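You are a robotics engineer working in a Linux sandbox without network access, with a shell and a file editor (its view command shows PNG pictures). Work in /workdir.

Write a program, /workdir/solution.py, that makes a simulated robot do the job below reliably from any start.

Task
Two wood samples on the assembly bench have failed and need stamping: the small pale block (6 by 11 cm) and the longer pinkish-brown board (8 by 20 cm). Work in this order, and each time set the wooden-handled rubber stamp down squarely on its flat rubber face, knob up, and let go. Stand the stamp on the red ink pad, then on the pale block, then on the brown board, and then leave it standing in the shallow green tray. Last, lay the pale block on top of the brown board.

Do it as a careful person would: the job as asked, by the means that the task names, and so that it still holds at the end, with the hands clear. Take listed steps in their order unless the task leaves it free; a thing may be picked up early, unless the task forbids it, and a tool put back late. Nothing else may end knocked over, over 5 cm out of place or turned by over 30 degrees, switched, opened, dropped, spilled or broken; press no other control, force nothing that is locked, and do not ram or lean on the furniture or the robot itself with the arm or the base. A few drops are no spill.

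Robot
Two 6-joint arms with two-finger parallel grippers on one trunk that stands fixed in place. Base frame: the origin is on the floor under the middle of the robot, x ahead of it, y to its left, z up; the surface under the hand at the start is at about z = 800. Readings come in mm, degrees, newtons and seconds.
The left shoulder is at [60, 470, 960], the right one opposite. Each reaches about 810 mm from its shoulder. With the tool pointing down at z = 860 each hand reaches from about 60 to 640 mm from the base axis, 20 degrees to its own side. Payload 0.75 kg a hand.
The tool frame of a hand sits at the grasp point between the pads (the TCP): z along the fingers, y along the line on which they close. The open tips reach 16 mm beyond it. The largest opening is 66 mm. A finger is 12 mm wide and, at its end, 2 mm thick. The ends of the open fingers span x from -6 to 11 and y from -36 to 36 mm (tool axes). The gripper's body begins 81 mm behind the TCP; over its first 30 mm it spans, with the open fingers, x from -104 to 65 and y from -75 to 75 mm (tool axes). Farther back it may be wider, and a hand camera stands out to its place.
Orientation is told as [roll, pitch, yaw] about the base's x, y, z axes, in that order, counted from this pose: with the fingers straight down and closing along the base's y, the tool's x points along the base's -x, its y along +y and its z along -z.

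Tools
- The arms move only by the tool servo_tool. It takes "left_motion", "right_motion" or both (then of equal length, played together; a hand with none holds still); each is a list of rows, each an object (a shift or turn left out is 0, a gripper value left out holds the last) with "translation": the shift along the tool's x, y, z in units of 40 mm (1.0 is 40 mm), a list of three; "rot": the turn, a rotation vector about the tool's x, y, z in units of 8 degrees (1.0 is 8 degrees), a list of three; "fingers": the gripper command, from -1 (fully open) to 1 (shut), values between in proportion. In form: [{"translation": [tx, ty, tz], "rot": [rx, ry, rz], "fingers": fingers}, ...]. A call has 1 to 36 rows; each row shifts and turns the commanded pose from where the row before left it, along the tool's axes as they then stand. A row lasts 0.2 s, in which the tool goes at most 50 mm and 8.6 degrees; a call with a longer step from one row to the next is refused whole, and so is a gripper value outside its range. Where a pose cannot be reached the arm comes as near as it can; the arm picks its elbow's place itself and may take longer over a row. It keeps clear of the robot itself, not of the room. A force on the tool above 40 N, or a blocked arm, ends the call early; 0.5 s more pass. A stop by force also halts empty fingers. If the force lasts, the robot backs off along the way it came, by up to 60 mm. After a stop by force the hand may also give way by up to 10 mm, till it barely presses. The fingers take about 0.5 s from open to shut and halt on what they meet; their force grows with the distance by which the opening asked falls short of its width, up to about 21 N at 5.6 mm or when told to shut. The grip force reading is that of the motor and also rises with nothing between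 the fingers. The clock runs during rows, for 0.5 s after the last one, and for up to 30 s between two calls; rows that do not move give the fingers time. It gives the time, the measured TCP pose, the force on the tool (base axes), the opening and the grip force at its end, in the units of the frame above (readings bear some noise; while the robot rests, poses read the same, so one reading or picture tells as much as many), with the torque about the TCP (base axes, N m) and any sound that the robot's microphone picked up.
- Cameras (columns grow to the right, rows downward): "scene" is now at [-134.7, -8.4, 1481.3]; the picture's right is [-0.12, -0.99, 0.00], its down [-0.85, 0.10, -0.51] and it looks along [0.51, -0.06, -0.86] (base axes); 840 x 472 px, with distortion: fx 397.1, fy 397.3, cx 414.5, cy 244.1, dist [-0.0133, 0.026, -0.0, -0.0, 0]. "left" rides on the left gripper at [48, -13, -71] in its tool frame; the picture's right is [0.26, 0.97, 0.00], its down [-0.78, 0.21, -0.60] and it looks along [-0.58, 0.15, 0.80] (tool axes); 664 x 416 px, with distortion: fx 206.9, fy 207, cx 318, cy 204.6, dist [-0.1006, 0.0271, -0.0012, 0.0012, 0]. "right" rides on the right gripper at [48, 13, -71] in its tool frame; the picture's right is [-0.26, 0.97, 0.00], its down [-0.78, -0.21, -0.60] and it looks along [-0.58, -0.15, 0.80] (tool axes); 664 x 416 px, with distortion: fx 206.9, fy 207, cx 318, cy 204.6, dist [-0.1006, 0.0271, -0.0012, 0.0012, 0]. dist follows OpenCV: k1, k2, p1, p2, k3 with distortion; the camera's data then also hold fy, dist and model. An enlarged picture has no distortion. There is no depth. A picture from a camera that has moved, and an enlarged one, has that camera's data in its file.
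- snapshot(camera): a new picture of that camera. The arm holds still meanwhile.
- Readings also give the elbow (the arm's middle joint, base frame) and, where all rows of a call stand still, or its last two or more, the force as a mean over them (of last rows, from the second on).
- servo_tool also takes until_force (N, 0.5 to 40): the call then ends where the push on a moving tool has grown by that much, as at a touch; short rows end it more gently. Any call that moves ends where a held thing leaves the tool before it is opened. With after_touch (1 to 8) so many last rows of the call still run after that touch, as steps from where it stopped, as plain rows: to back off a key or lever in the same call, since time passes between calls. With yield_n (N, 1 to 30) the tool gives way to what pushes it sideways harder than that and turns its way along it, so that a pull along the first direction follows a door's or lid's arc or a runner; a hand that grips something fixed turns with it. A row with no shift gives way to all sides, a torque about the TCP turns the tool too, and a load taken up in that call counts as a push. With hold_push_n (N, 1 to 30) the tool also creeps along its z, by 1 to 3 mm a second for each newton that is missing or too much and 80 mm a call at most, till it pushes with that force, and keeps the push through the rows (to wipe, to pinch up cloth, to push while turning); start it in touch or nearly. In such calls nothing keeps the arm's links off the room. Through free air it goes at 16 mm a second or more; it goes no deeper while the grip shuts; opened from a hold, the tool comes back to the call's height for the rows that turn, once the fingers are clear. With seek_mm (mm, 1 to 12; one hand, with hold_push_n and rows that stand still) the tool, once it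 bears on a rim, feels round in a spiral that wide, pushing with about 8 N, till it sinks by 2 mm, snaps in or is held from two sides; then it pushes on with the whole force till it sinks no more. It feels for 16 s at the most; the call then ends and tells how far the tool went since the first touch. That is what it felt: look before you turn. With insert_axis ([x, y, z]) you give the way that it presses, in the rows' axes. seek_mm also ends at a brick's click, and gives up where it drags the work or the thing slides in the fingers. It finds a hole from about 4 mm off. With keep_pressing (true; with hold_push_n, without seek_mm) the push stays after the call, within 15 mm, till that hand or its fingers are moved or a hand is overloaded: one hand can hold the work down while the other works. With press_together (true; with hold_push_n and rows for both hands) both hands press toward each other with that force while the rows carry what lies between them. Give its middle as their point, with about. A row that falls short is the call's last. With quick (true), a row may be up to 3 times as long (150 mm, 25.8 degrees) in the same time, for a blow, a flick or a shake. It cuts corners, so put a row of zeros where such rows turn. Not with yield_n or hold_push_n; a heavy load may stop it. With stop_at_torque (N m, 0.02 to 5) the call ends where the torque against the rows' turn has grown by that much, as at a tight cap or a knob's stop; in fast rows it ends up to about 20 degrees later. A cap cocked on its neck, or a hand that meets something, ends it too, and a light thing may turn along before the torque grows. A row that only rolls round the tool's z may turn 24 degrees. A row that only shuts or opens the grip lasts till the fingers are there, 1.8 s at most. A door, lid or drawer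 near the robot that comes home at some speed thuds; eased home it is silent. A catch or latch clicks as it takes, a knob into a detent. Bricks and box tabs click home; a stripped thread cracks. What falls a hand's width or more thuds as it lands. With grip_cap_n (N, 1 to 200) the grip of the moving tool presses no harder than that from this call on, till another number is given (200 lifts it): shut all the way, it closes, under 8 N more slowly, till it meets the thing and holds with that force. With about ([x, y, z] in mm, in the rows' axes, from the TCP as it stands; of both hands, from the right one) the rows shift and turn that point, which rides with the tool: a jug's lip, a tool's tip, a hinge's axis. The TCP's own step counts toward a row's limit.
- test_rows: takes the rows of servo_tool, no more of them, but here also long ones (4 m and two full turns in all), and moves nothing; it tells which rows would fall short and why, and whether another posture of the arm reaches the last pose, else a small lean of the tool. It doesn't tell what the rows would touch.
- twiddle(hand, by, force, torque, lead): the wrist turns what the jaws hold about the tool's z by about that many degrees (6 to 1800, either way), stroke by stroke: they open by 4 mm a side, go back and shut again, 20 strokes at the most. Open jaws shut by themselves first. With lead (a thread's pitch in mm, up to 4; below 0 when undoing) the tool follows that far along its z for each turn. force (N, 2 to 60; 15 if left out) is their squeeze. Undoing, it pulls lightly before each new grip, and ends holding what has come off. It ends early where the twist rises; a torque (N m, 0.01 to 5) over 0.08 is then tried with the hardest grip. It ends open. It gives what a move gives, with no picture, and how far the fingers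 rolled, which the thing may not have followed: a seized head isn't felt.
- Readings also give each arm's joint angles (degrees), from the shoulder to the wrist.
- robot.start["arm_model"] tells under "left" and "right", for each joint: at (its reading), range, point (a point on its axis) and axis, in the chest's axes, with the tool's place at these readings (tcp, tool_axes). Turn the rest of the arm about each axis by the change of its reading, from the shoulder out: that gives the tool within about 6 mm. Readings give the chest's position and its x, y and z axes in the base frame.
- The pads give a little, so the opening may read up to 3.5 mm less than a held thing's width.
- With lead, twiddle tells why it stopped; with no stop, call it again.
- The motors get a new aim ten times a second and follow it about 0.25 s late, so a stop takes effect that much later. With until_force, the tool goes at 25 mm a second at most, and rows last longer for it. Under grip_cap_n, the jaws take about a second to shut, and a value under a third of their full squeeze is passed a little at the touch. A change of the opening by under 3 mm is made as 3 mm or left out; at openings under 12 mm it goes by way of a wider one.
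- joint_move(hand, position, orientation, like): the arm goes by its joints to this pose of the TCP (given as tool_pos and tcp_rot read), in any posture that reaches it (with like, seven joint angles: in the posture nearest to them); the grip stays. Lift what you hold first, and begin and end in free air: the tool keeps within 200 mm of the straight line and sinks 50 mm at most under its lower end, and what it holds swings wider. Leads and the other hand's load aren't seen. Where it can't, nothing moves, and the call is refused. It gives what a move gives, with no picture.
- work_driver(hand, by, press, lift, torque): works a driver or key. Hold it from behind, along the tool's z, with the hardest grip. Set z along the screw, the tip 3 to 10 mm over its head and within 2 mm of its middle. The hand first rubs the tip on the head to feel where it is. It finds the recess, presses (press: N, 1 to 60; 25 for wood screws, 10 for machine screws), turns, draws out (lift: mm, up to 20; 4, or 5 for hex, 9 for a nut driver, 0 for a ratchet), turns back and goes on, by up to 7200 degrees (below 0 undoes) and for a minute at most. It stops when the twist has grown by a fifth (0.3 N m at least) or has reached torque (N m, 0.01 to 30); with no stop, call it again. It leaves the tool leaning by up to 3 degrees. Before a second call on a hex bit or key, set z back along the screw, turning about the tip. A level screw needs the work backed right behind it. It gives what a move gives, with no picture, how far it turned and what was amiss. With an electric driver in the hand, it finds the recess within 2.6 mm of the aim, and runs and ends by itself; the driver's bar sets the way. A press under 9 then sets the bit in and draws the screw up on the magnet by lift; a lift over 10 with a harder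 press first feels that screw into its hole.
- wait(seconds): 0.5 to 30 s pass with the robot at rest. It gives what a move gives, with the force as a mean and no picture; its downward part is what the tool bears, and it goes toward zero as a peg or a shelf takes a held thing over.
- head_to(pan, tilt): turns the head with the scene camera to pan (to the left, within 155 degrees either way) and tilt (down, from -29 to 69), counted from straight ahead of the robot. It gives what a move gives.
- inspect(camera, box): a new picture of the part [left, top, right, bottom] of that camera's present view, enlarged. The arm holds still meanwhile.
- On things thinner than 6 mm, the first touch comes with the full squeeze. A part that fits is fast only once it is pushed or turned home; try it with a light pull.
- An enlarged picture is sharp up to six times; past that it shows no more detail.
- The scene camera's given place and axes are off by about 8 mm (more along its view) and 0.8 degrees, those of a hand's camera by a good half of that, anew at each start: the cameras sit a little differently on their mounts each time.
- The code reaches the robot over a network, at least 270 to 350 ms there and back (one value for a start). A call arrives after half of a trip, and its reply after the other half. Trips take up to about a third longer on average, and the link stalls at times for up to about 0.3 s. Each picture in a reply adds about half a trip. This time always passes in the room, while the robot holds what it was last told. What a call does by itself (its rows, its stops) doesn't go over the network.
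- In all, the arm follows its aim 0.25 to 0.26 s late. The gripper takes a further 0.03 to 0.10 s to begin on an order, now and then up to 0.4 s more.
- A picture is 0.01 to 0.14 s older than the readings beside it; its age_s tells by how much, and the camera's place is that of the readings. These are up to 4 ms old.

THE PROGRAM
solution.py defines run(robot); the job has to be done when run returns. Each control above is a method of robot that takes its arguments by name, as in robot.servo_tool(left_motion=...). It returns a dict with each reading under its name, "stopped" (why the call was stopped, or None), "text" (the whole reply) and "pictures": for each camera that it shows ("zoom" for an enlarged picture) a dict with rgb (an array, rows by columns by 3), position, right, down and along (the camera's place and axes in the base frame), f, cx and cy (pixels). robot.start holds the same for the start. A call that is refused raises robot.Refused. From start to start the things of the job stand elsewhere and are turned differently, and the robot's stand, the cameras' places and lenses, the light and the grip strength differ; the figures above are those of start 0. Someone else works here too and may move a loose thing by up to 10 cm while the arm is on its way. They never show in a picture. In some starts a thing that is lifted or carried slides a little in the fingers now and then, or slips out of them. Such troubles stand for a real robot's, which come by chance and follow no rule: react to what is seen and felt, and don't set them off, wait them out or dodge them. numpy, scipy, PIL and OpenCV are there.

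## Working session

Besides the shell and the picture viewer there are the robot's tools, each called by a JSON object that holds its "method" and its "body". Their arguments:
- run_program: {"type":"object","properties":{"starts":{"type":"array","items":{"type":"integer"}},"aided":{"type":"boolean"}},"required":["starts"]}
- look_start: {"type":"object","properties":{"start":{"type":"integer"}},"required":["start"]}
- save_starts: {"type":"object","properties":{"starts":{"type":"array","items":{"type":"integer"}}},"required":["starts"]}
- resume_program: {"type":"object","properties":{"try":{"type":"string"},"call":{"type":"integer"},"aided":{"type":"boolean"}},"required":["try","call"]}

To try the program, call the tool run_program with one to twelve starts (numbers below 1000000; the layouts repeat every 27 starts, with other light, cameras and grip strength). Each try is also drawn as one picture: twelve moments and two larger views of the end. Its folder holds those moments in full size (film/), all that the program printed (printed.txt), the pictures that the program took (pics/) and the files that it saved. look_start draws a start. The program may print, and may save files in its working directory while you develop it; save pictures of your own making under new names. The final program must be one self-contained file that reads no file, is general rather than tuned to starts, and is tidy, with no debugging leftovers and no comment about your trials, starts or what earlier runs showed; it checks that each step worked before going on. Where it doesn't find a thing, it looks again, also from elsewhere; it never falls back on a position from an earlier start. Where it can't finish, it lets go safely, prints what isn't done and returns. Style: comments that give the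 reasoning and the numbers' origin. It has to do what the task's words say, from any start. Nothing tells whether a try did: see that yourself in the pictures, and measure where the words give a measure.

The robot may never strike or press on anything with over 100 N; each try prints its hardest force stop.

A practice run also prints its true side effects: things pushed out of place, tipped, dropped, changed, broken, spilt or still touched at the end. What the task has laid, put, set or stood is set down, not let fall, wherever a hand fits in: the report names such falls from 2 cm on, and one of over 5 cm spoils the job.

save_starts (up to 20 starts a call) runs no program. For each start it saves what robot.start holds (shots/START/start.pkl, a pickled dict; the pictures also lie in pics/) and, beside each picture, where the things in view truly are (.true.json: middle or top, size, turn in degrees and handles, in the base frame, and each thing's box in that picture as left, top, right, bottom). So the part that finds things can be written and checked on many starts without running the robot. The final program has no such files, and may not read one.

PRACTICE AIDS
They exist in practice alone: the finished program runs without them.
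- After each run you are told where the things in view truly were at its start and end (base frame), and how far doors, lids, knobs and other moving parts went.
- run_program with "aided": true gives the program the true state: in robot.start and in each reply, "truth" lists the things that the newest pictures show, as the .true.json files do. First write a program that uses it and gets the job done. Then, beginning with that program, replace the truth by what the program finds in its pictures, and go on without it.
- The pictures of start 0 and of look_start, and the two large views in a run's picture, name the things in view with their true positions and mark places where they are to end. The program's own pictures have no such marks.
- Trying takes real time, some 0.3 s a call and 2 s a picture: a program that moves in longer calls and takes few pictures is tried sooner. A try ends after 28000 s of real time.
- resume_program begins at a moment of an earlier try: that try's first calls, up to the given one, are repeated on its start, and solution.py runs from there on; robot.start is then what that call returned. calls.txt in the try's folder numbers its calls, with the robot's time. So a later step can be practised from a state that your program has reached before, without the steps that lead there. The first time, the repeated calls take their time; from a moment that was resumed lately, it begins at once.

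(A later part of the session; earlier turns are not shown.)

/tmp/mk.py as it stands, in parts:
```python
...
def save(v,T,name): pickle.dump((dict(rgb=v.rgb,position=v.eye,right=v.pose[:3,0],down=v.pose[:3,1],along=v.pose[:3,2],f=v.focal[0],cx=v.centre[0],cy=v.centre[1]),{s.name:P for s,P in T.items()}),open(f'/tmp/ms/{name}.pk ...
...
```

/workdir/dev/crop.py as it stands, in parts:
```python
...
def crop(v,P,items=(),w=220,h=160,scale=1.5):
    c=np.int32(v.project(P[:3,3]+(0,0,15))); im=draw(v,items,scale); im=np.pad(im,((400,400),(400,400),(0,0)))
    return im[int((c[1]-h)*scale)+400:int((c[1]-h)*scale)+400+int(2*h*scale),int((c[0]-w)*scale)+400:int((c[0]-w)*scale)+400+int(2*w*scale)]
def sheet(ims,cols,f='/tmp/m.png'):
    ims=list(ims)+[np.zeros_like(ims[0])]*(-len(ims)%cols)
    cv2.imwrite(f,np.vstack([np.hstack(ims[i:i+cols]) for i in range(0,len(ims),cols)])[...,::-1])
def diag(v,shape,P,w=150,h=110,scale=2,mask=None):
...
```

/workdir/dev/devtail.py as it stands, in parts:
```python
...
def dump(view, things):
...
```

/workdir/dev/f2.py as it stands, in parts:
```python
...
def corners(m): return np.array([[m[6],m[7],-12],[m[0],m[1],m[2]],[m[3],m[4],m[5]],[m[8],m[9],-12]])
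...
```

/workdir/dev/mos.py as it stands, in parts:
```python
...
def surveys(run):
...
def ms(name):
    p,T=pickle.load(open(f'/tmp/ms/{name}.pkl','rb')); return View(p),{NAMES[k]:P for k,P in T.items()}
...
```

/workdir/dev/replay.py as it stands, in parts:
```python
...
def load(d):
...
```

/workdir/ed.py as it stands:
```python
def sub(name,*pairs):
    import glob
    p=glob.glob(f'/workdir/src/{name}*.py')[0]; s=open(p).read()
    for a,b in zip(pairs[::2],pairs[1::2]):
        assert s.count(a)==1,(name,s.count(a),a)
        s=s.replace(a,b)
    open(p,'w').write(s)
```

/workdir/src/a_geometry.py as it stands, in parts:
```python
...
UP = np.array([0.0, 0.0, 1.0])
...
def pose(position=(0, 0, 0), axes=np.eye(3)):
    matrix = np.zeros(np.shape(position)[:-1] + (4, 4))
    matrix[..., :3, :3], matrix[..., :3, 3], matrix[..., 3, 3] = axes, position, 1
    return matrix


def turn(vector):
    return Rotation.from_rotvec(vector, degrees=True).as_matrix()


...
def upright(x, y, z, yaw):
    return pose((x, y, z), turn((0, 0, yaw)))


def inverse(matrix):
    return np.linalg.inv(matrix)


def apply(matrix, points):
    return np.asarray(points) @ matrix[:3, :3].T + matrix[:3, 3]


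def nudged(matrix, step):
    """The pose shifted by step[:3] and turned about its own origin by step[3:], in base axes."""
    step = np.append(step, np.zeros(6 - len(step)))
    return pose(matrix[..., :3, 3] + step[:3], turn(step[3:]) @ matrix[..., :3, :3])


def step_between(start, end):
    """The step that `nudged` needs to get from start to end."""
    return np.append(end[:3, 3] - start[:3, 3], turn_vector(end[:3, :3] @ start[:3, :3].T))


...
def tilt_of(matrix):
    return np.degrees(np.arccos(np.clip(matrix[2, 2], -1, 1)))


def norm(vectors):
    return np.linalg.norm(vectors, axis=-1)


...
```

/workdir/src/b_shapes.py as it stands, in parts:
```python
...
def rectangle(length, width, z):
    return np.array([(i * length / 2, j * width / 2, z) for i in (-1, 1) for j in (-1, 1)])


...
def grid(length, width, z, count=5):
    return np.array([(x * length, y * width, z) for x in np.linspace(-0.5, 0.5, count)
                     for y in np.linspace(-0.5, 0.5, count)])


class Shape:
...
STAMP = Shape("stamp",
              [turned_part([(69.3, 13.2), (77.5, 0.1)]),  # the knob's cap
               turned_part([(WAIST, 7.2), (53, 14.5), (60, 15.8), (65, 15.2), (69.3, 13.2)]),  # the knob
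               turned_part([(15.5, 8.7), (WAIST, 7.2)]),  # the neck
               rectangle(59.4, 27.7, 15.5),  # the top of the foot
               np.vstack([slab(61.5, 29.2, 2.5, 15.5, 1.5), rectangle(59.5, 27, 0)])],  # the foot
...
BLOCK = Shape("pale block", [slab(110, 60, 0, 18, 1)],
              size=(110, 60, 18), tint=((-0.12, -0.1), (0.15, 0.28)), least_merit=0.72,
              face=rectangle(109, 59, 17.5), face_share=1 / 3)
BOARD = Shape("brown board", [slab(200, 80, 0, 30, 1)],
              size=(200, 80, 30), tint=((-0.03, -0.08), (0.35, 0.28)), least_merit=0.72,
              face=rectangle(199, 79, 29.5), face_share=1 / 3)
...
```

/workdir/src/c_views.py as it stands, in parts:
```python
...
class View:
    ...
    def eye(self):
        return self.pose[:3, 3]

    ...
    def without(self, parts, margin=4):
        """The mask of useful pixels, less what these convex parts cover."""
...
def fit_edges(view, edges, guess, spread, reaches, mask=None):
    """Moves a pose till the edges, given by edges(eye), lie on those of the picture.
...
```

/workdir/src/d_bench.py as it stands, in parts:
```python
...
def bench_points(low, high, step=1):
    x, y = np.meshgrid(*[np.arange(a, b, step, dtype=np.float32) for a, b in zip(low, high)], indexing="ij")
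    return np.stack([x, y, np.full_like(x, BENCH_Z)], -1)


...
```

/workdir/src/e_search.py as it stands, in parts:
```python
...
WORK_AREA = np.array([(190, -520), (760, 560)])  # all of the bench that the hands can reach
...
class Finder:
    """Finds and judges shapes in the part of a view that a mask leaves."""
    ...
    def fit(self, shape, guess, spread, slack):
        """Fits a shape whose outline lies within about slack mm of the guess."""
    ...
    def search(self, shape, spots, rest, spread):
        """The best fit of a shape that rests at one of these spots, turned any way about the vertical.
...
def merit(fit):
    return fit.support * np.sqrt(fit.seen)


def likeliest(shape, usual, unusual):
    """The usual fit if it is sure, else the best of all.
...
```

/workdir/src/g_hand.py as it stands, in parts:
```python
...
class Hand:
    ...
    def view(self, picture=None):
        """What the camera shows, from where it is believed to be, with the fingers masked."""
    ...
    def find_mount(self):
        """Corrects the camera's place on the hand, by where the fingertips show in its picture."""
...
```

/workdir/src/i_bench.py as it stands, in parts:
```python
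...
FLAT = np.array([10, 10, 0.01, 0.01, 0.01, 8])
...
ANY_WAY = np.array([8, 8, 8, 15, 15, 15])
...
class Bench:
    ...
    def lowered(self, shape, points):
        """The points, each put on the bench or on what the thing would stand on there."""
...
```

View /tmp/m.png

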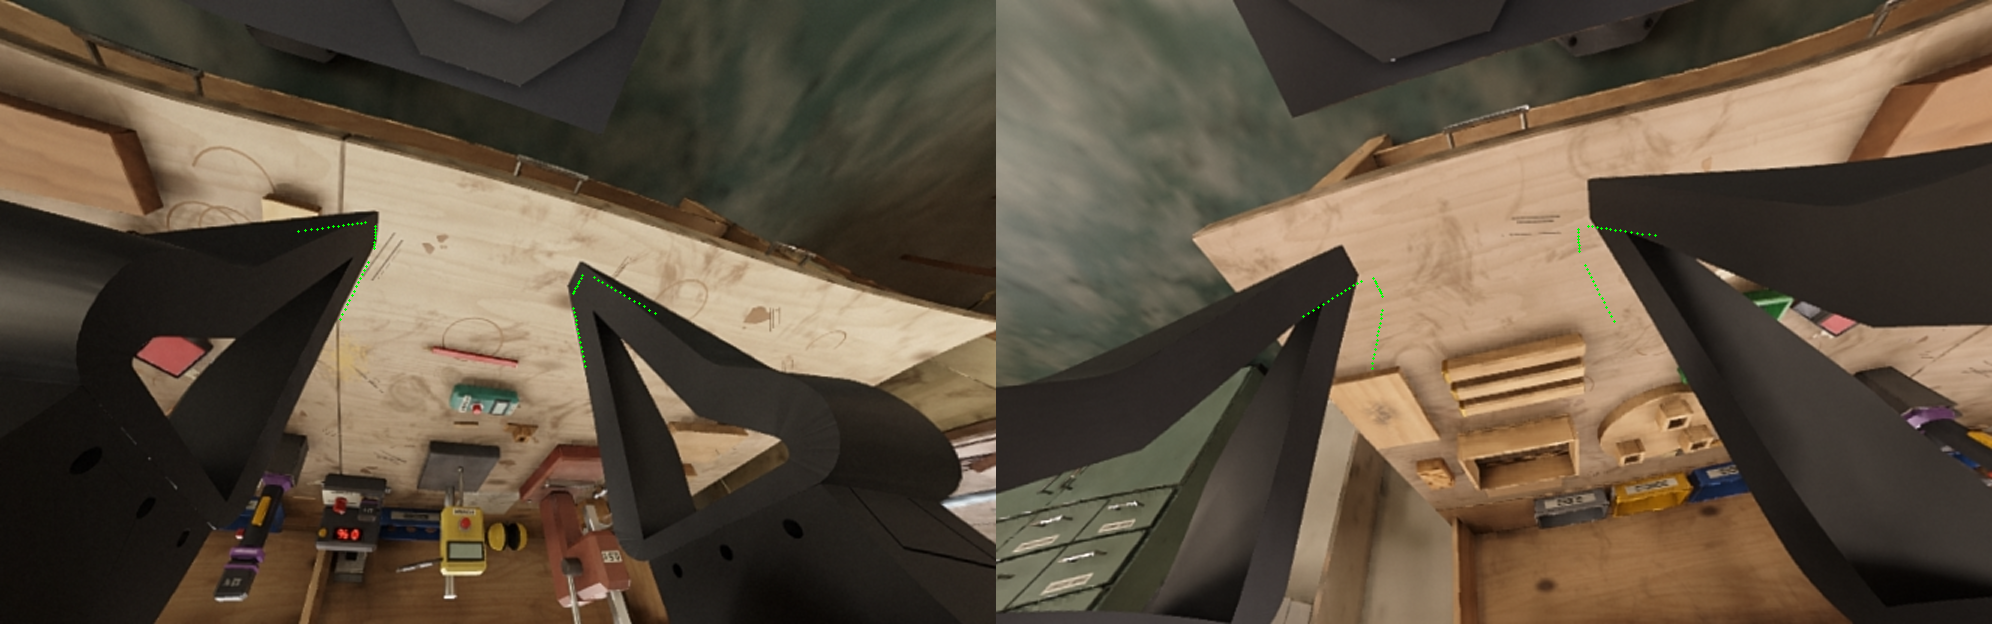

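```bash
cd /workdir; cat > /tmp/e.py <<'EOF'
from ed import sub
sub('g_', '''        spread = np.array([4, 4, 5, 0.3, 0.3, 0.3])  # as far as a hand's camera is said to be off
        best = max((fit_edges(view, lambda eye: edges, pose((x, y, 0)), spread, (10, 6, 4, 3, 3))
                    for x, y in itertools.product((-5, 0, 5), repeat=2)), key=lambda fit: fit.support)
        log("mount", self.side, step_between(np.eye(4), best.pose), round(best.support, 2))  # DEV
        if best.support > 0.7:
            self.mount, self.mount_found, self.located = inverse(best.pose) @ self.given_mount, True, None
''', '''        # The camera is said to be about 4 mm off, and more along its view; four times that is covered.
        spread = np.array([4, 4, 5, 0.3, 0.3, 0.3])
        shifts = itertools.product(range(-15, 16, 5), range(-15, 16, 5), range(-24, 25, 12))
        fits = [fit_edges(view, lambda eye: edges, pose(view.pose[:3, :3] @ shift), spread, (10, 6, 4, 3, 3))
                for shift in shifts]
        # Most of the good fits are the same one, and their median drops the rest.
        support = max(fit.support for fit in fits)
        steps = [step_between(np.eye(4), fit.pose) for fit in fits if fit.support > support - 0.03]
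        log("mount", self.side, np.median(steps, axis=0), len(steps), round(support, 2))  # DEV
        if support > self.mount_support:
            self.mount = inverse(nudged(np.eye(4), np.median(steps, axis=0))) @ self.given_mount
            self.mount_support, self.located = support, None
''', '''        self.mount_found = False
''', '''        self.mount_support = 0.7  # of the fit that gave the mount; a poorer one is no better than none
''')
sub('j_', '''        if not hand.mount_found:
''', '''        if hand.mount_support < 0.9:  # something dark may have been behind the fingers
''')
print('ok')
EOF
PYTHONPATH=/workdir python3 /tmp/e.py
cat > /tmp/m2.py <<'EOF'
exec(open('/workdir/dev/mos.py').read())
rows=[]
def log(*a): rows.append((n,a[1]=='left',*a[2],a[3],a[4]))
class R:
    def __init__(s,st): s.start=st
    def snapshot(s,camera): return s.start
t=time.time()
D=sorted(glob.glob('/workdir/shots/*'))[int(sys.argv[1])::2]
for d in D:
    n=int(os.path.basename(d)); s=pickle.load(open(d+'/start.pkl','rb'))
    for k in ('left','right'): Hand(R(s),k).find_mount()
rows=np.array(rows); print((time.time()-t)/len(rows)); np.save(f'/tmp/m2_{sys.argv[1]}.npy',rows)
print(rows[np.argsort(rows[:,-1])][:6]); print(rows[np.argsort(rows[:,-2])][:4]); print(rows[np.argsort(-norm(rows[:,2:5]))][:4]); print(rows[:,2:8].std(0), np.abs(rows[:,5:8]).max(0))
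EOF
python3 /tmp/m2.py 0 > /tmp/c1.txt 2>&1 & python3 /tmp/m2.py 1 > /tmp/c2.txt 2>&1; wait; cat /tmp/c1.txt /tmp/c2.txt
```

```text
ok
1.6914315978686014
[[3011.      0.     -1.84    1.98    4.26   -0.01   -0.06    0.03    6.      0.86]
 [3013.      1.      1.82    0.23    5.73    0.04    0.07   -0.04    4.      0.9 ]
 [3065.      0.     -5.68   -0.32   -1.74   -0.13   -0.06    0.09    9.      0.9 ]
 [  10.      1.      3.57   -0.61    2.44   -0.02   -0.06   -0.01    9.      0.92]
 [3031.      1.     -4.75    4.53    0.35    0.12    0.03   -0.13    8.      0.92]
 [  14.      0.      1.21    1.01   -3.87   -0.14   -0.04    0.13    8.      0.92]]
[[3009.      0.      5.13    3.12   -3.85    0.15   -0.11   -0.3     2.      1.  ]
 [  28.      1.      6.87   -2.97   -7.79    0.03    0.04   -0.16    3.      0.97]
 [  36.      0.      5.98    1.98   -4.7     0.16   -0.01   -0.17    3.      1.  ]
 [3049.      0.      6.11    4.25  -14.12   -0.21   -0.11    0.21    3.      0.97]]
[[3049.      0.      6.11    4.25  -14.12   -0.21   -0.11    0.21    3.      0.97]
 [3003.      0.     11.19   -3.31   -9.09   -0.09   -0.03    0.36    4.      0.97]
 [3025.      1.      2.38    6.07   12.92   -0.1     0.01    0.18    8.      0.99]
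 [3019.      1.     -9.15   -0.63   11.04   -0.1     0.03    0.21    9.      1.  ]]
[3.98 2.99 5.02 0.14 0.05 0.24] [0.34 0.12 0.54]
1.6979340930779776
[[3038.      0.      4.8     2.16   -1.82    0.16   -0.     -0.27    3.      0.92]
 [3004.      1.     -1.86   -4.48    2.32   -0.11    0.02    0.15    6.      0.93]
 [3030.      1.     -2.08   -4.87   -5.67   -0.14   -0.03    0.3     7.      0.93]
 [  11.      1.      2.27   -7.75   -4.43    0.16   -0.     -0.11    7.      0.94]
 [3038.      1.     -1.45    0.9     1.36    0.03   -0.     -0.02    8.      0.94]
 [3018.      1.      4.62   -0.96   -4.81   -0.16   -0.09    0.37    4.      0.94]]
[[3028.      0.      8.07    3.9   -15.3     0.1    -0.07   -0.22    2.      1.  ]
 [  23.      0.      9.88   -4.5    -9.4     0.06   -0.1     0.01    3.      1.  ]
 [3038.      0.      4.8     2.16   -1.82    0.16   -0.     -0.27    3.      0.92]
 [3060.      0.      8.77    0.99  -15.64    0.1    -0.12   -0.14    3.      0.99]]
[[3060.      0.      8.77    0.99  -15.64    0.1    -0.12   -0.14    3.      0.99]
 [3028.      0.      8.07    3.9   -15.3     0.1    -0.07   -0.22    2.      1.  ]
 [3034.      0.    -12.2    -8.45    6.87    0.28    0.02   -0.4    11.      0.99]
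 [  39.      0.    -10.24   -7.07   10.24    0.17    0.02   -0.25    8.      0.94]]
[4.15 3.32 5.55 0.14 0.04 0.24] [0.35 0.12 0.61]
```

```bash
cd /workdir; for s in 4003 4008 4009; do echo == $s; grep -vE '^ +(lower|look|move)' runs/023_start$s/log.txt | sed -n '/HOOK/,$p' | grep -vE 'survey (stamp|ink|green)|^room|FORCE' | cut -c1-170; done; for s in 4001 4002 4004 4005 4007 4010; do echo == $s;  grep -A9 HOOK runs/023_start$s/log.txt | grep -E 'HOOK|survey pale'; done
```

```text
== 4003
HOOK lean 24 (122.8 11.3 42.3 yaw -123.0 tilt 0.8)
TROUBLE the pale block isn't in the fingers
survey pale block (280.7 253.9 819.1 yaw 158.8 tilt 22.6) 0.87 0.98
survey brown board (292.3 128.8 800.0 yaw 91.5 tilt 0.0) 0.95 1.00
  dump 11
plan pale block brown board left 3.2 (284.5 259.9 838.1 yaw 155.3 tilt 159.7) (292.4 124.3 849.8 yaw 91.5 tilt 170.0)
  sight pale block [-0.5 -0.4  1.4  0.2  0.3 -0.1] 1.00 1.00
  dump 12
  sight pale block [0.  0.1 0.1 0.1 0.  0.1] 0.98 0.93
  dump 13
  grasp miss [-2.2  1.2 -2.2]
  width 62.2
TROUBLE the pale block isn't in the fingers
survey pale block (290.8 255.1 818.5 yaw 172.8 tilt 30.8) 0.90 0.97
survey brown board (291.4 125.9 800.0 yaw 91.1 tilt 0.0) 0.96 1.00
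  dump 14
plan pale block brown board left 3.5 (295.0 264.4 834.9 yaw 172.8 tilt 149.2) (291.4 122.9 849.0 yaw 91.1 tilt 180.0)
  sight pale block [ 2.4  1.  -2.5  0.1  0.4 -0.4] 1.00 1.00
  dump 15
  sight pale block [ 0.2 -0.1 -0.3  0.1  0.   0.1] 0.99 0.92
  dump 16
  grasp miss [-3.7 -1.  -0. ]
  sight pale block [-0.2  0.1 -0.1  0.1 -0.1 -0. ] 1.00 0.89
  dump 17
  grasp miss [ 2.  -0.8 -1. ]
TROUBLE the left arm stopped: stopped in row 3 (left hand): the force on the tool passed its limit at 49 N (the readings are from after the stop); the commanded pose is n
survey pale block (294.1 254.6 815.7 yaw 173.2 tilt 30.6) 0.98 1.00
survey brown board (291.4 125.9 800.0 yaw 91.1 tilt 0.0) 0.95 1.00
  dump 18
plan pale block brown board left 7.9 (294.4 267.7 837.8 yaw -12.0 tilt 147.8) (291.4 127.3 855.7 yaw -88.9 tilt 170.0)
  sight pale block [ 0.1  0.6  1.2 -0.3 -0.2 -0.4] 0.97 1.00
  dump 19
  sight pale block [ 0.9 -0.4 -0.1 -0.3 -0.   0.5] 0.99 0.72
  dump 20
  grasp miss [ 0.7 -0.5 -0.5]
  width 0.0
TROUBLE the pale block isn't in the fingers
survey pale block (293.5 232.1 800.0 yaw 0.7 tilt 0.0) 0.81 0.97
survey brown board (290.0 98.6 800.0 yaw 91.1 tilt 0.0) 0.99 0.61
  dump 21
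TROUBLE no hand can bring the pale block to the brown board
survey pale block (293.4 232.1 800.0 yaw 0.7 tilt 0.0) 0.97 1.00
survey brown board (290.0 99.6 800.0 yaw 91.1 tilt 0.0) 0.97 1.00
  dump 22
TROUBLE no hand can bring the pale block to the brown board
undone [('pale block', 'brown board')]
== 4008
HOOK lean 7 (5.4 -47.8 45.8 yaw -31.3 tilt 0.2)
TROUBLE the pale block isn't in the fingers
survey pale block (355.9 -92.3 802.3 yaw 148.6 tilt 19.3) 0.78 1.00
survey brown board (330.5 -152.1 800.0 yaw 164.1 tilt 0.0) 0.86 1.00
  dump 18
TROUBLE no hand can bring the pale block to the brown board
survey pale block (355.9 -92.3 802.3 yaw 148.5 tilt 19.3) 0.88 1.00
survey brown board (330.6 -152.1 800.0 yaw 164.1 tilt 0.0) 0.85 1.00
  dump 19
TROUBLE no hand can bring the pale block to the brown board
survey pale block (356.0 -92.4 802.3 yaw 148.6 tilt 19.3) 0.88 1.00
survey brown board (330.6 -152.2 800.0 yaw 164.1 tilt 0.0) 0.85 1.00
  dump 20
TROUBLE no hand can bring the pale block to the brown board
undone [('pale block', 'brown board')]
== 4009
HOOK lean 14 (115.4 25.7 45.3 yaw 150.0 tilt 0.8)
TROUBLE the pale block isn't in the fingers
survey pale block (274.1 100.9 815.1 yaw -141.8 tilt 33.6) 0.88 1.00
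survey brown board (274.6 -45.1 800.0 yaw 73.9 tilt 0.0) 0.99 1.00
  dump 11
plan pale block None left 11.2 (262.0 108.9 835.7 yaw 43.8 tilt 145.1) (284.5 190.0 824.8 yaw 180.0 tilt 170.0)
  sight pale block [ 3.8 -2.6 -0.6  0.  -0.  -0.4] -0.04 0.98
  dump 12
survey pale block (591.5 -457.0 814.6 yaw -45.3 tilt 16.2) 0.47 0.73
TROUBLE the pale block isn't where it was
survey pale block (311.7 194.4 800.0 yaw 41.8 tilt 0.0) 0.98 1.00
survey brown board (274.6 -45.1 800.0 yaw 73.9 tilt 0.0) 1.00 1.00
  dump 13
plan pale block brown board left 2.3 (312.7 195.3 820.7 yaw -138.2 tilt 170.0) (274.2 -46.5 850.7 yaw 73.9 tilt 170.0)
  sight pale block [ 0.4 -0.1 -0.4 -0.  -0.1 -0.1] 1.00 1.00
  dump 14
  sight pale block [-0.   0.   0.   0.1 -0.1  0.1] 0.99 0.91
  dump 15
  grasp miss [-1.9 -0.4 -2.1]
  width 59.0
  held pale block [ 2.1 -1.4  0.6 -0.2  0.1  0.1] 0.90 0.73 59.0
  check brown board [ 0.5 -0.6 -0.  -0.  -0.  -0. ] 1.00 0.29
  dump 16
  held pale block [ 0.3 -0.2 -0.3 -0.5  0.2 -0.3] 0.93 0.73 59.0
  held pale block [ 0.1 -0.  -0.1  0.2  0.2  0.1] 0.91 0.73 59.0
  place miss [  0.6   1.1 -10.2   0.1  -0.2   0.2]
  gap -0.05304957277905942 [-0.5  1.1  0.1  0.3  0.4  0. ]
  check brown board [ 0.5 -0.7 -0.  -0.  -0.  -0. ] 0.98 0.27
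  dump 17
survey pale block (274.8 -46.2 830.0 yaw -105.8 tilt 0.0) 0.97 1.00
survey brown board (274.5 -45.2 800.0 yaw 74.0 tilt 0.0) 1.00 1.00
  dump 18
undone []
== 4001
HOOK lean 23 (123.6 -34.9 45.3 yaw 32.1 tilt 1.2)
survey pale block (292.3 100.1 800.0 yaw 170.3 tilt 0.0) 0.93 0.86
== 4002
HOOK lean 27 (8.1 -65.4 46.5 yaw -31.9 tilt 0.4)
survey pale block (364.9 142.1 800.0 yaw -1.6 tilt 0.0) 0.97 0.89
== 4004
HOOK lean 21 (78.8 -60.8 44.3 yaw 7.2 tilt 0.8)
survey pale block (335.6 76.1 800.0 yaw 99.6 tilt 0.0) 0.79 0.95
== 4005
HOOK lean 17 (-18.7 55.6 44.4 yaw 18.9 tilt 0.4)
survey pale block (320.2 200.0 800.0 yaw 167.1 tilt 0.0) 0.96 0.76
== 4007
HOOK lean 13 (25.6 -52.1 44.7 yaw -174.2 tilt 0.7)
survey pale block (558.1 -420.8 811.9 yaw 82.7 tilt 30.3) 0.55 0.73
== 4010
HOOK lean 21 (5.0 -60.9 47.4 yaw -165.3 tilt 0.1)
survey pale block (334.6 -29.4 800.0 yaw 0.6 tilt 0.0) 0.45 1.00
```

```bash
cd /workdir; cat > /tmp/b1.py <<'EOF'
exec(open('/workdir/dev/mos.py').read())
os.makedirs('/tmp/ms',exist_ok=True)
ims=[]
for run in ('4001','4002','4003','4004','4005','4007','4008','4009','4010'):
    S=surveys('023_start'+run); txt=open(f'/workdir/runs/023_start{run}/log.txt').read()
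    n=txt[:txt.index('HOOK')].count('survey green tray')-1
    # stray single lines of hunts don't count as surveys
    v,T=S[n]; B=S[0][1][BOARD]; T=dict(T); T[BOARD]=B
    m=re.search(r'HOOK lean \d+ \((\S+) (\S+) (\S+) yaw (\S+)',txt); T[BLOCK]=B@upright(*map(float,m.groups()))
    pickle.dump((dict(rgb=v.rgb,position=v.eye,right=v.pose[:3,0],down=v.pose[:3,1],along=v.pose[:3,2],f=v.focal[0],cx=v.centre[0],cy=v.centre[1]),{s.name:P for s,P in T.items()}),open(f'/tmp/ms/e{run}.pkl','wb'))
    im=crop(v,nudged(T[BLOCK],(0,0,-30)),[],200,150,1.5).copy(); cv2.putText(im,run,(5,25),0,.8,(255,255,0),2); ims.append(im)
sheet(ims,3)
EOF
python3 /tmp/b1.py
```

```text
(no output)
```

View /tmp/m.png

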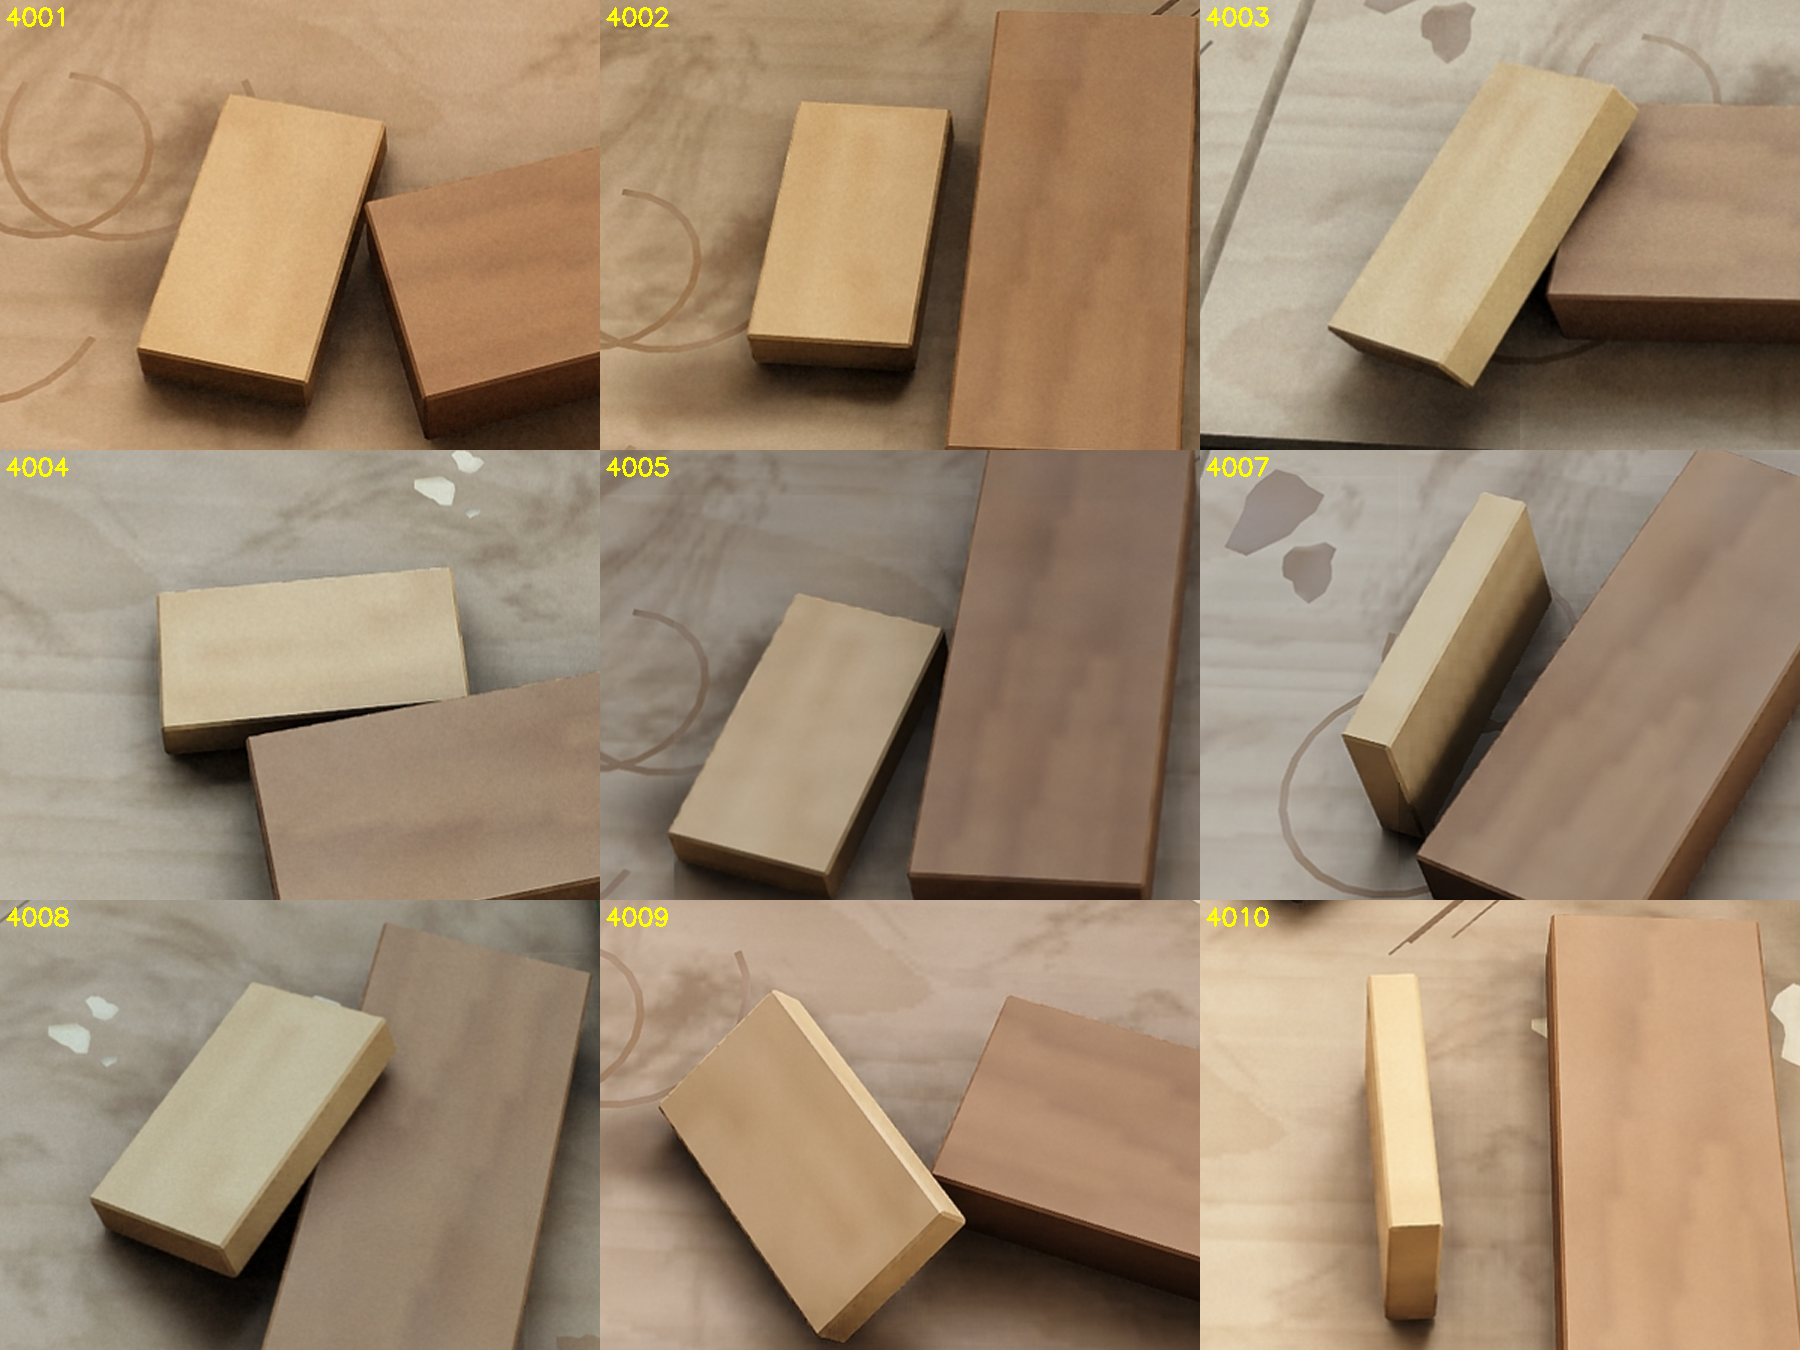

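```bash
cd /workdir; cat > /tmp/e.py <<'EOF'
from ed import sub
sub('g_', 'spread, (10, 6, 4, 3, 3))\n', 'spread, (16, 10, 6, 4, 3, 3))\n')
sub('b_', '''BOARD = Shape("brown board",''', '''# The block again, with the narrow side as its face that is uppermost once it tips past 45 degrees.
NARROW_SIDE = pose((0, 30, 9), turn((-90, 0, 0)))
BLOCK_ON_SIDE = Shape(BLOCK.name, BLOCK.parts, BLOCK.size, BLOCK.tint, BLOCK.least_merit, face_share=1 / 3,
                      face=apply(NARROW_SIDE, rectangle(109, 17, -0.5)), swatch=apply(NARROW_SIDE, grid(77, 9, 0)))
BOARD = Shape("brown board",''', '''def bodies(things):
''', '''def as_it_lies(shape, place):
    """The model that shows the thing's uppermost face in this pose."""
    return BLOCK_ON_SIDE if shape is BLOCK and tilt_of(place) > 45 else shape


def bodies(things):
''')
sub('e_', '''        pixels = slack * self.view.focal[0]''', '''        shape = as_it_lies(shape, guess)
        pixels = slack * self.view.focal[0]''', '''        view = self.view
        middles''', '''        view, shape = self.view, as_it_lies(shape, rest)
        middles''', '''        middles = spots + apply(rest, shape.swatch).mean(0)
''', '''        middles = spots + apply(rest, shape.swatch).mean(0) * UP
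''')
sub('i_', '''# How things may lie after a slip, with their middles over the origin. The stamp falls on its knob
# and a long side of its foot; the block may lean on an edge 15 or 30 mm high.
FALLEN = pose((0, 39, 15), turn((89, 0, 0)))
MISHAPS = {STAMP: [(FALLEN, FLAT), (FALLEN, ANY_WAY)],
           BLOCK: [(pose((0, 0, height), turn(tilt)), ANY_WAY)
                   for height, tilt in ((7, (14, 0, 0)), (14, (28, 0, 0)), (12, (0, 13, 0)))]}
''', '''
def tipped(about_x, about_y):
    """The block tipped by these angles, with its middle over the origin and its lowest corner at z = 0."""
    place = pose(axes=turn((about_x, about_y, 0))) @ pose(-BLOCK.corners.mean(0))
    return nudged(place, -apply(place, BLOCK.corners)[:, 2].min() * UP)


# How things may lie after a slip, with their middles over the origin. The stamp falls on its knob
# and a long side of its foot. The block may lean on an edge, squarely or with a corner, or tip off
# it and stand on a narrow side.
FALLEN = pose((0, 39, 15), turn((89, 0, 0)))
LEANS = ((14, 0), (0, 13), (20, 8), (20, -8), (30, 0), (42, 0), (60, 0), (75, 0))
MISHAPS = {STAMP: [(FALLEN, FLAT), (FALLEN, ANY_WAY)],
           BLOCK: [(tipped(*lean), ANY_WAY) for lean in LEANS] + [(tipped(90, 0), FLAT)]}
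''')
print('ok')
EOF
PYTHONPATH=/workdir python3 /tmp/e.py
cat > /tmp/b2.py <<'EOF'
exec(open('/workdir/dev/mos.py').read())
ims=[]
for run in sys.argv[2:]:
    v,T=ms('e'+run); b=Bench(None); b.things=dict(T); P=b.things.pop(BLOCK); t=time.time()
    finder = Finder(v, v.without(bodies({STAMP:T[STAMP]})))
    spots = np.float64(bench_points(*WORK_AREA, 4).reshape(-1, 3)); spots = b.lowered(BLOCK, spots[norm(spots - P[:3,3]) < 130])
    fits=[finder.search(BLOCK,spots,*m) for m in [(np.eye(4),FLAT)]+MISHAPS[BLOCK]]
    print(run,'%.0fs'%(time.time()-t),' '.join('%.2f/%.0f/%.0f'%(merit(f),tilt_of(f.pose),apply(f.pose,BLOCK.corners)[:,2].min()-800) for f in fits))
    f=likeliest(BLOCK,fits[0],fits[1:]); print('    ',apply(f.pose,[0,0,9]),tilt_of(f.pose),merit(f),flush=True)
    ims.append(diag(v,as_it_lies(BLOCK,f.pose),f.pose))
sheet(ims,5,sys.argv[1])
EOF
python3 /tmp/b2.py /tmp/m1.png 4001 4003 4004 4007 4010 > /tmp/c1.txt 2>&1 & python3 /tmp/b2.py /tmp/m2.png 4002 4005 4008 4009 > /tmp/c2.txt 2>&1; wait; cat /tmp/c1.txt /tmp/c2.txt
python3 /tmp/m2.py 0 > /tmp/c1.txt 2>&1 & python3 /tmp/m2.py 1 > /tmp/c2.txt 2>&1; wait; cat /tmp/c1.txt /tmp/c2.txt
```

```text
ok
4001 14s 0.86/0/-0 0.89/2/2 0.85/10/-8 0.85/10/-8 0.87/2/2 0.89/2/2 0.61/50/-5 0.69/49/59 0.51/77/31 0.45/90/30
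     [291.87 100.31 809.  ] 0.00023458275755274758 0.8634993155533854
4003 13s 0.49/0/0 0.91/20/-17 0.88/21/-8 0.97/23/3 0.91/20/-15 0.91/20/-14 0.67/32/6 0.59/58/1 0.63/78/-2 0.47/90/-0
     [279.51 257.01 830.38] 22.742676542888102 0.8702225793797457
4004 15s 0.77/0/-0 0.77/1/0 0.78/1/1 0.87/19/-8 0.86/19/-7 0.87/19/-8 0.55/37/-4 0.53/55/-2 0.58/81/-9 0.68/90/-0
     [336.4   76.51 809.  ] 0.0004302375410736471 0.7720673960520411
4007 15s 0.47/0/-0 0.46/22/-6 0.46/4/15 0.54/3/10 0.47/17/5 0.49/23/4 0.62/47/-6 0.80/62/-18 0.85/80/-10 0.95/90/-0
     [323.01 233.29 830.  ] 90.0003890861877 0.851562032230678
4010 14s 0.44/0/-0 0.46/18/-2 0.58/21/13 0.51/10/13 0.59/1/34 0.38/21/7 0.41/33/2 0.51/65/-3 0.68/84/-0 0.98/90/-0
     [337.17  -4.59 830.  ] 89.9992828980992 0.8833333333333333
4002 14s 0.92/0/-0 0.91/1/2 0.88/10/-7 0.88/10/-7 0.91/1/1 0.56/23/3 0.54/36/4 0.54/50/1 0.46/80/-7 0.40/90/-0
     [365.71 142.45 809.  ] 0.00027147182740528764 0.9155349394491249
4005 14s 0.84/0/-0 0.84/2/4 0.76/10/-17 0.82/2/4 0.81/2/5 0.61/20/2 0.39/37/1 0.55/67/-1 0.56/67/-4 0.42/90/-0
     [319.96 200.32 809.  ] 0.00017203062292740832 0.8373301588213546
4008 14s 0.50/0/-0 0.88/19/-10 0.56/12/-6 0.96/24/1 0.88/19/-6 0.88/19/-6 0.67/42/-10 0.66/53/8 0.67/69/-8 0.38/90/-0
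     [341.24 -84.34 827.43] 23.530739391239887 0.8650066258292773
4009 14s 0.58/0/-0 0.95/33/-4 0.97/29/1 0.96/33/-4 0.96/33/-4 0.96/33/-4 0.96/33/-4 0.62/55/-2 0.43/74/-2 0.39/90/-0
     [270.28 104.94 823.63] 29.175783013621714 0.8708333333333333
1.999409705400467
[[3011.      0.     -1.84    1.98    4.27   -0.01   -0.06    0.03   27.      0.86]
 [3013.      1.      1.81    0.23    5.75    0.04    0.07   -0.04   22.      0.9 ]
 [3065.      0.     -5.7    -0.32   -1.69   -0.13   -0.06    0.1    24.      0.9 ]
 [  10.      1.      3.57   -0.61    2.44   -0.02   -0.06   -0.02   22.      0.92]
 [3031.      1.     -4.74    4.53    0.33    0.12    0.03   -0.13   16.      0.92]
 [  14.      0.      1.21    1.01   -3.87   -0.14   -0.04    0.13   23.      0.92]]
[[3001.      1.      5.82   -0.47  -10.58    0.17    0.07   -0.3    13.      0.94]
 [  26.      1.      3.23   -4.89  -11.8    -0.08    0.06    0.16   13.      1.  ]
 [3035.      0.      4.63    0.97  -10.27    0.12   -0.04   -0.21   13.      1.  ]
 [3075.      1.      8.97    0.13   -5.14    0.08   -0.     -0.02   13.      0.99]]
[[3049.      0.      6.11    4.25  -14.12   -0.22   -0.12    0.21   16.      0.99]
 [3003.      0.     11.19   -3.31   -9.09   -0.09   -0.03    0.36   16.      0.97]
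 [3025.      1.      2.38    6.06   12.91   -0.1     0.      0.18   25.      0.99]
 [3019.      1.     -9.13   -0.63   10.99   -0.1     0.03    0.21   29.      1.  ]]
[3.98 2.99 5.02 0.14 0.05 0.24] [0.34 0.12 0.54]
2.0304373164971667
[[3038.      0.      4.8     2.16   -1.82    0.16   -0.     -0.27   18.      0.9 ]
 [3004.      1.     -1.86   -4.48    2.32   -0.12    0.02    0.15   21.      0.93]
 [3030.      1.     -2.09   -4.87   -5.67   -0.15   -0.02    0.3    16.      0.93]
 [  11.      1.      2.27   -7.76   -4.43    0.15   -0.     -0.11   19.      0.94]
 [3038.      1.     -1.45    0.9     1.35    0.03   -0.     -0.02   19.      0.94]
 [3018.      1.      4.61   -0.96   -4.79   -0.16   -0.09    0.37   16.      0.94]]
[[3066.      0.      4.6    -6.95   -8.44   -0.03   -0.06   -0.07   12.      0.94]
 [  23.      0.      9.88   -4.5    -9.39    0.06   -0.1     0.02   13.      1.  ]
 [3052.      0.      3.     -1.54   -7.82   -0.19    0.04    0.24   13.      1.  ]
 [3060.      0.      8.77    0.99  -15.64    0.09   -0.12   -0.14   13.      0.99]]
[[3060.      0.      8.77    0.99  -15.64    0.09   -0.12   -0.14   13.      0.99]
 [3028.      0.      8.07    3.9   -15.29    0.1    -0.07   -0.22   15.      1.  ]
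 [3034.      0.    -12.18   -8.45    6.81    0.28    0.02   -0.4    25.      0.99]
 [  39.      0.    -10.24   -7.07   10.24    0.17    0.02   -0.25   24.      0.94]]
[4.15 3.32 5.55 0.14 0.04 0.24] [0.35 0.12 0.6 ]
```

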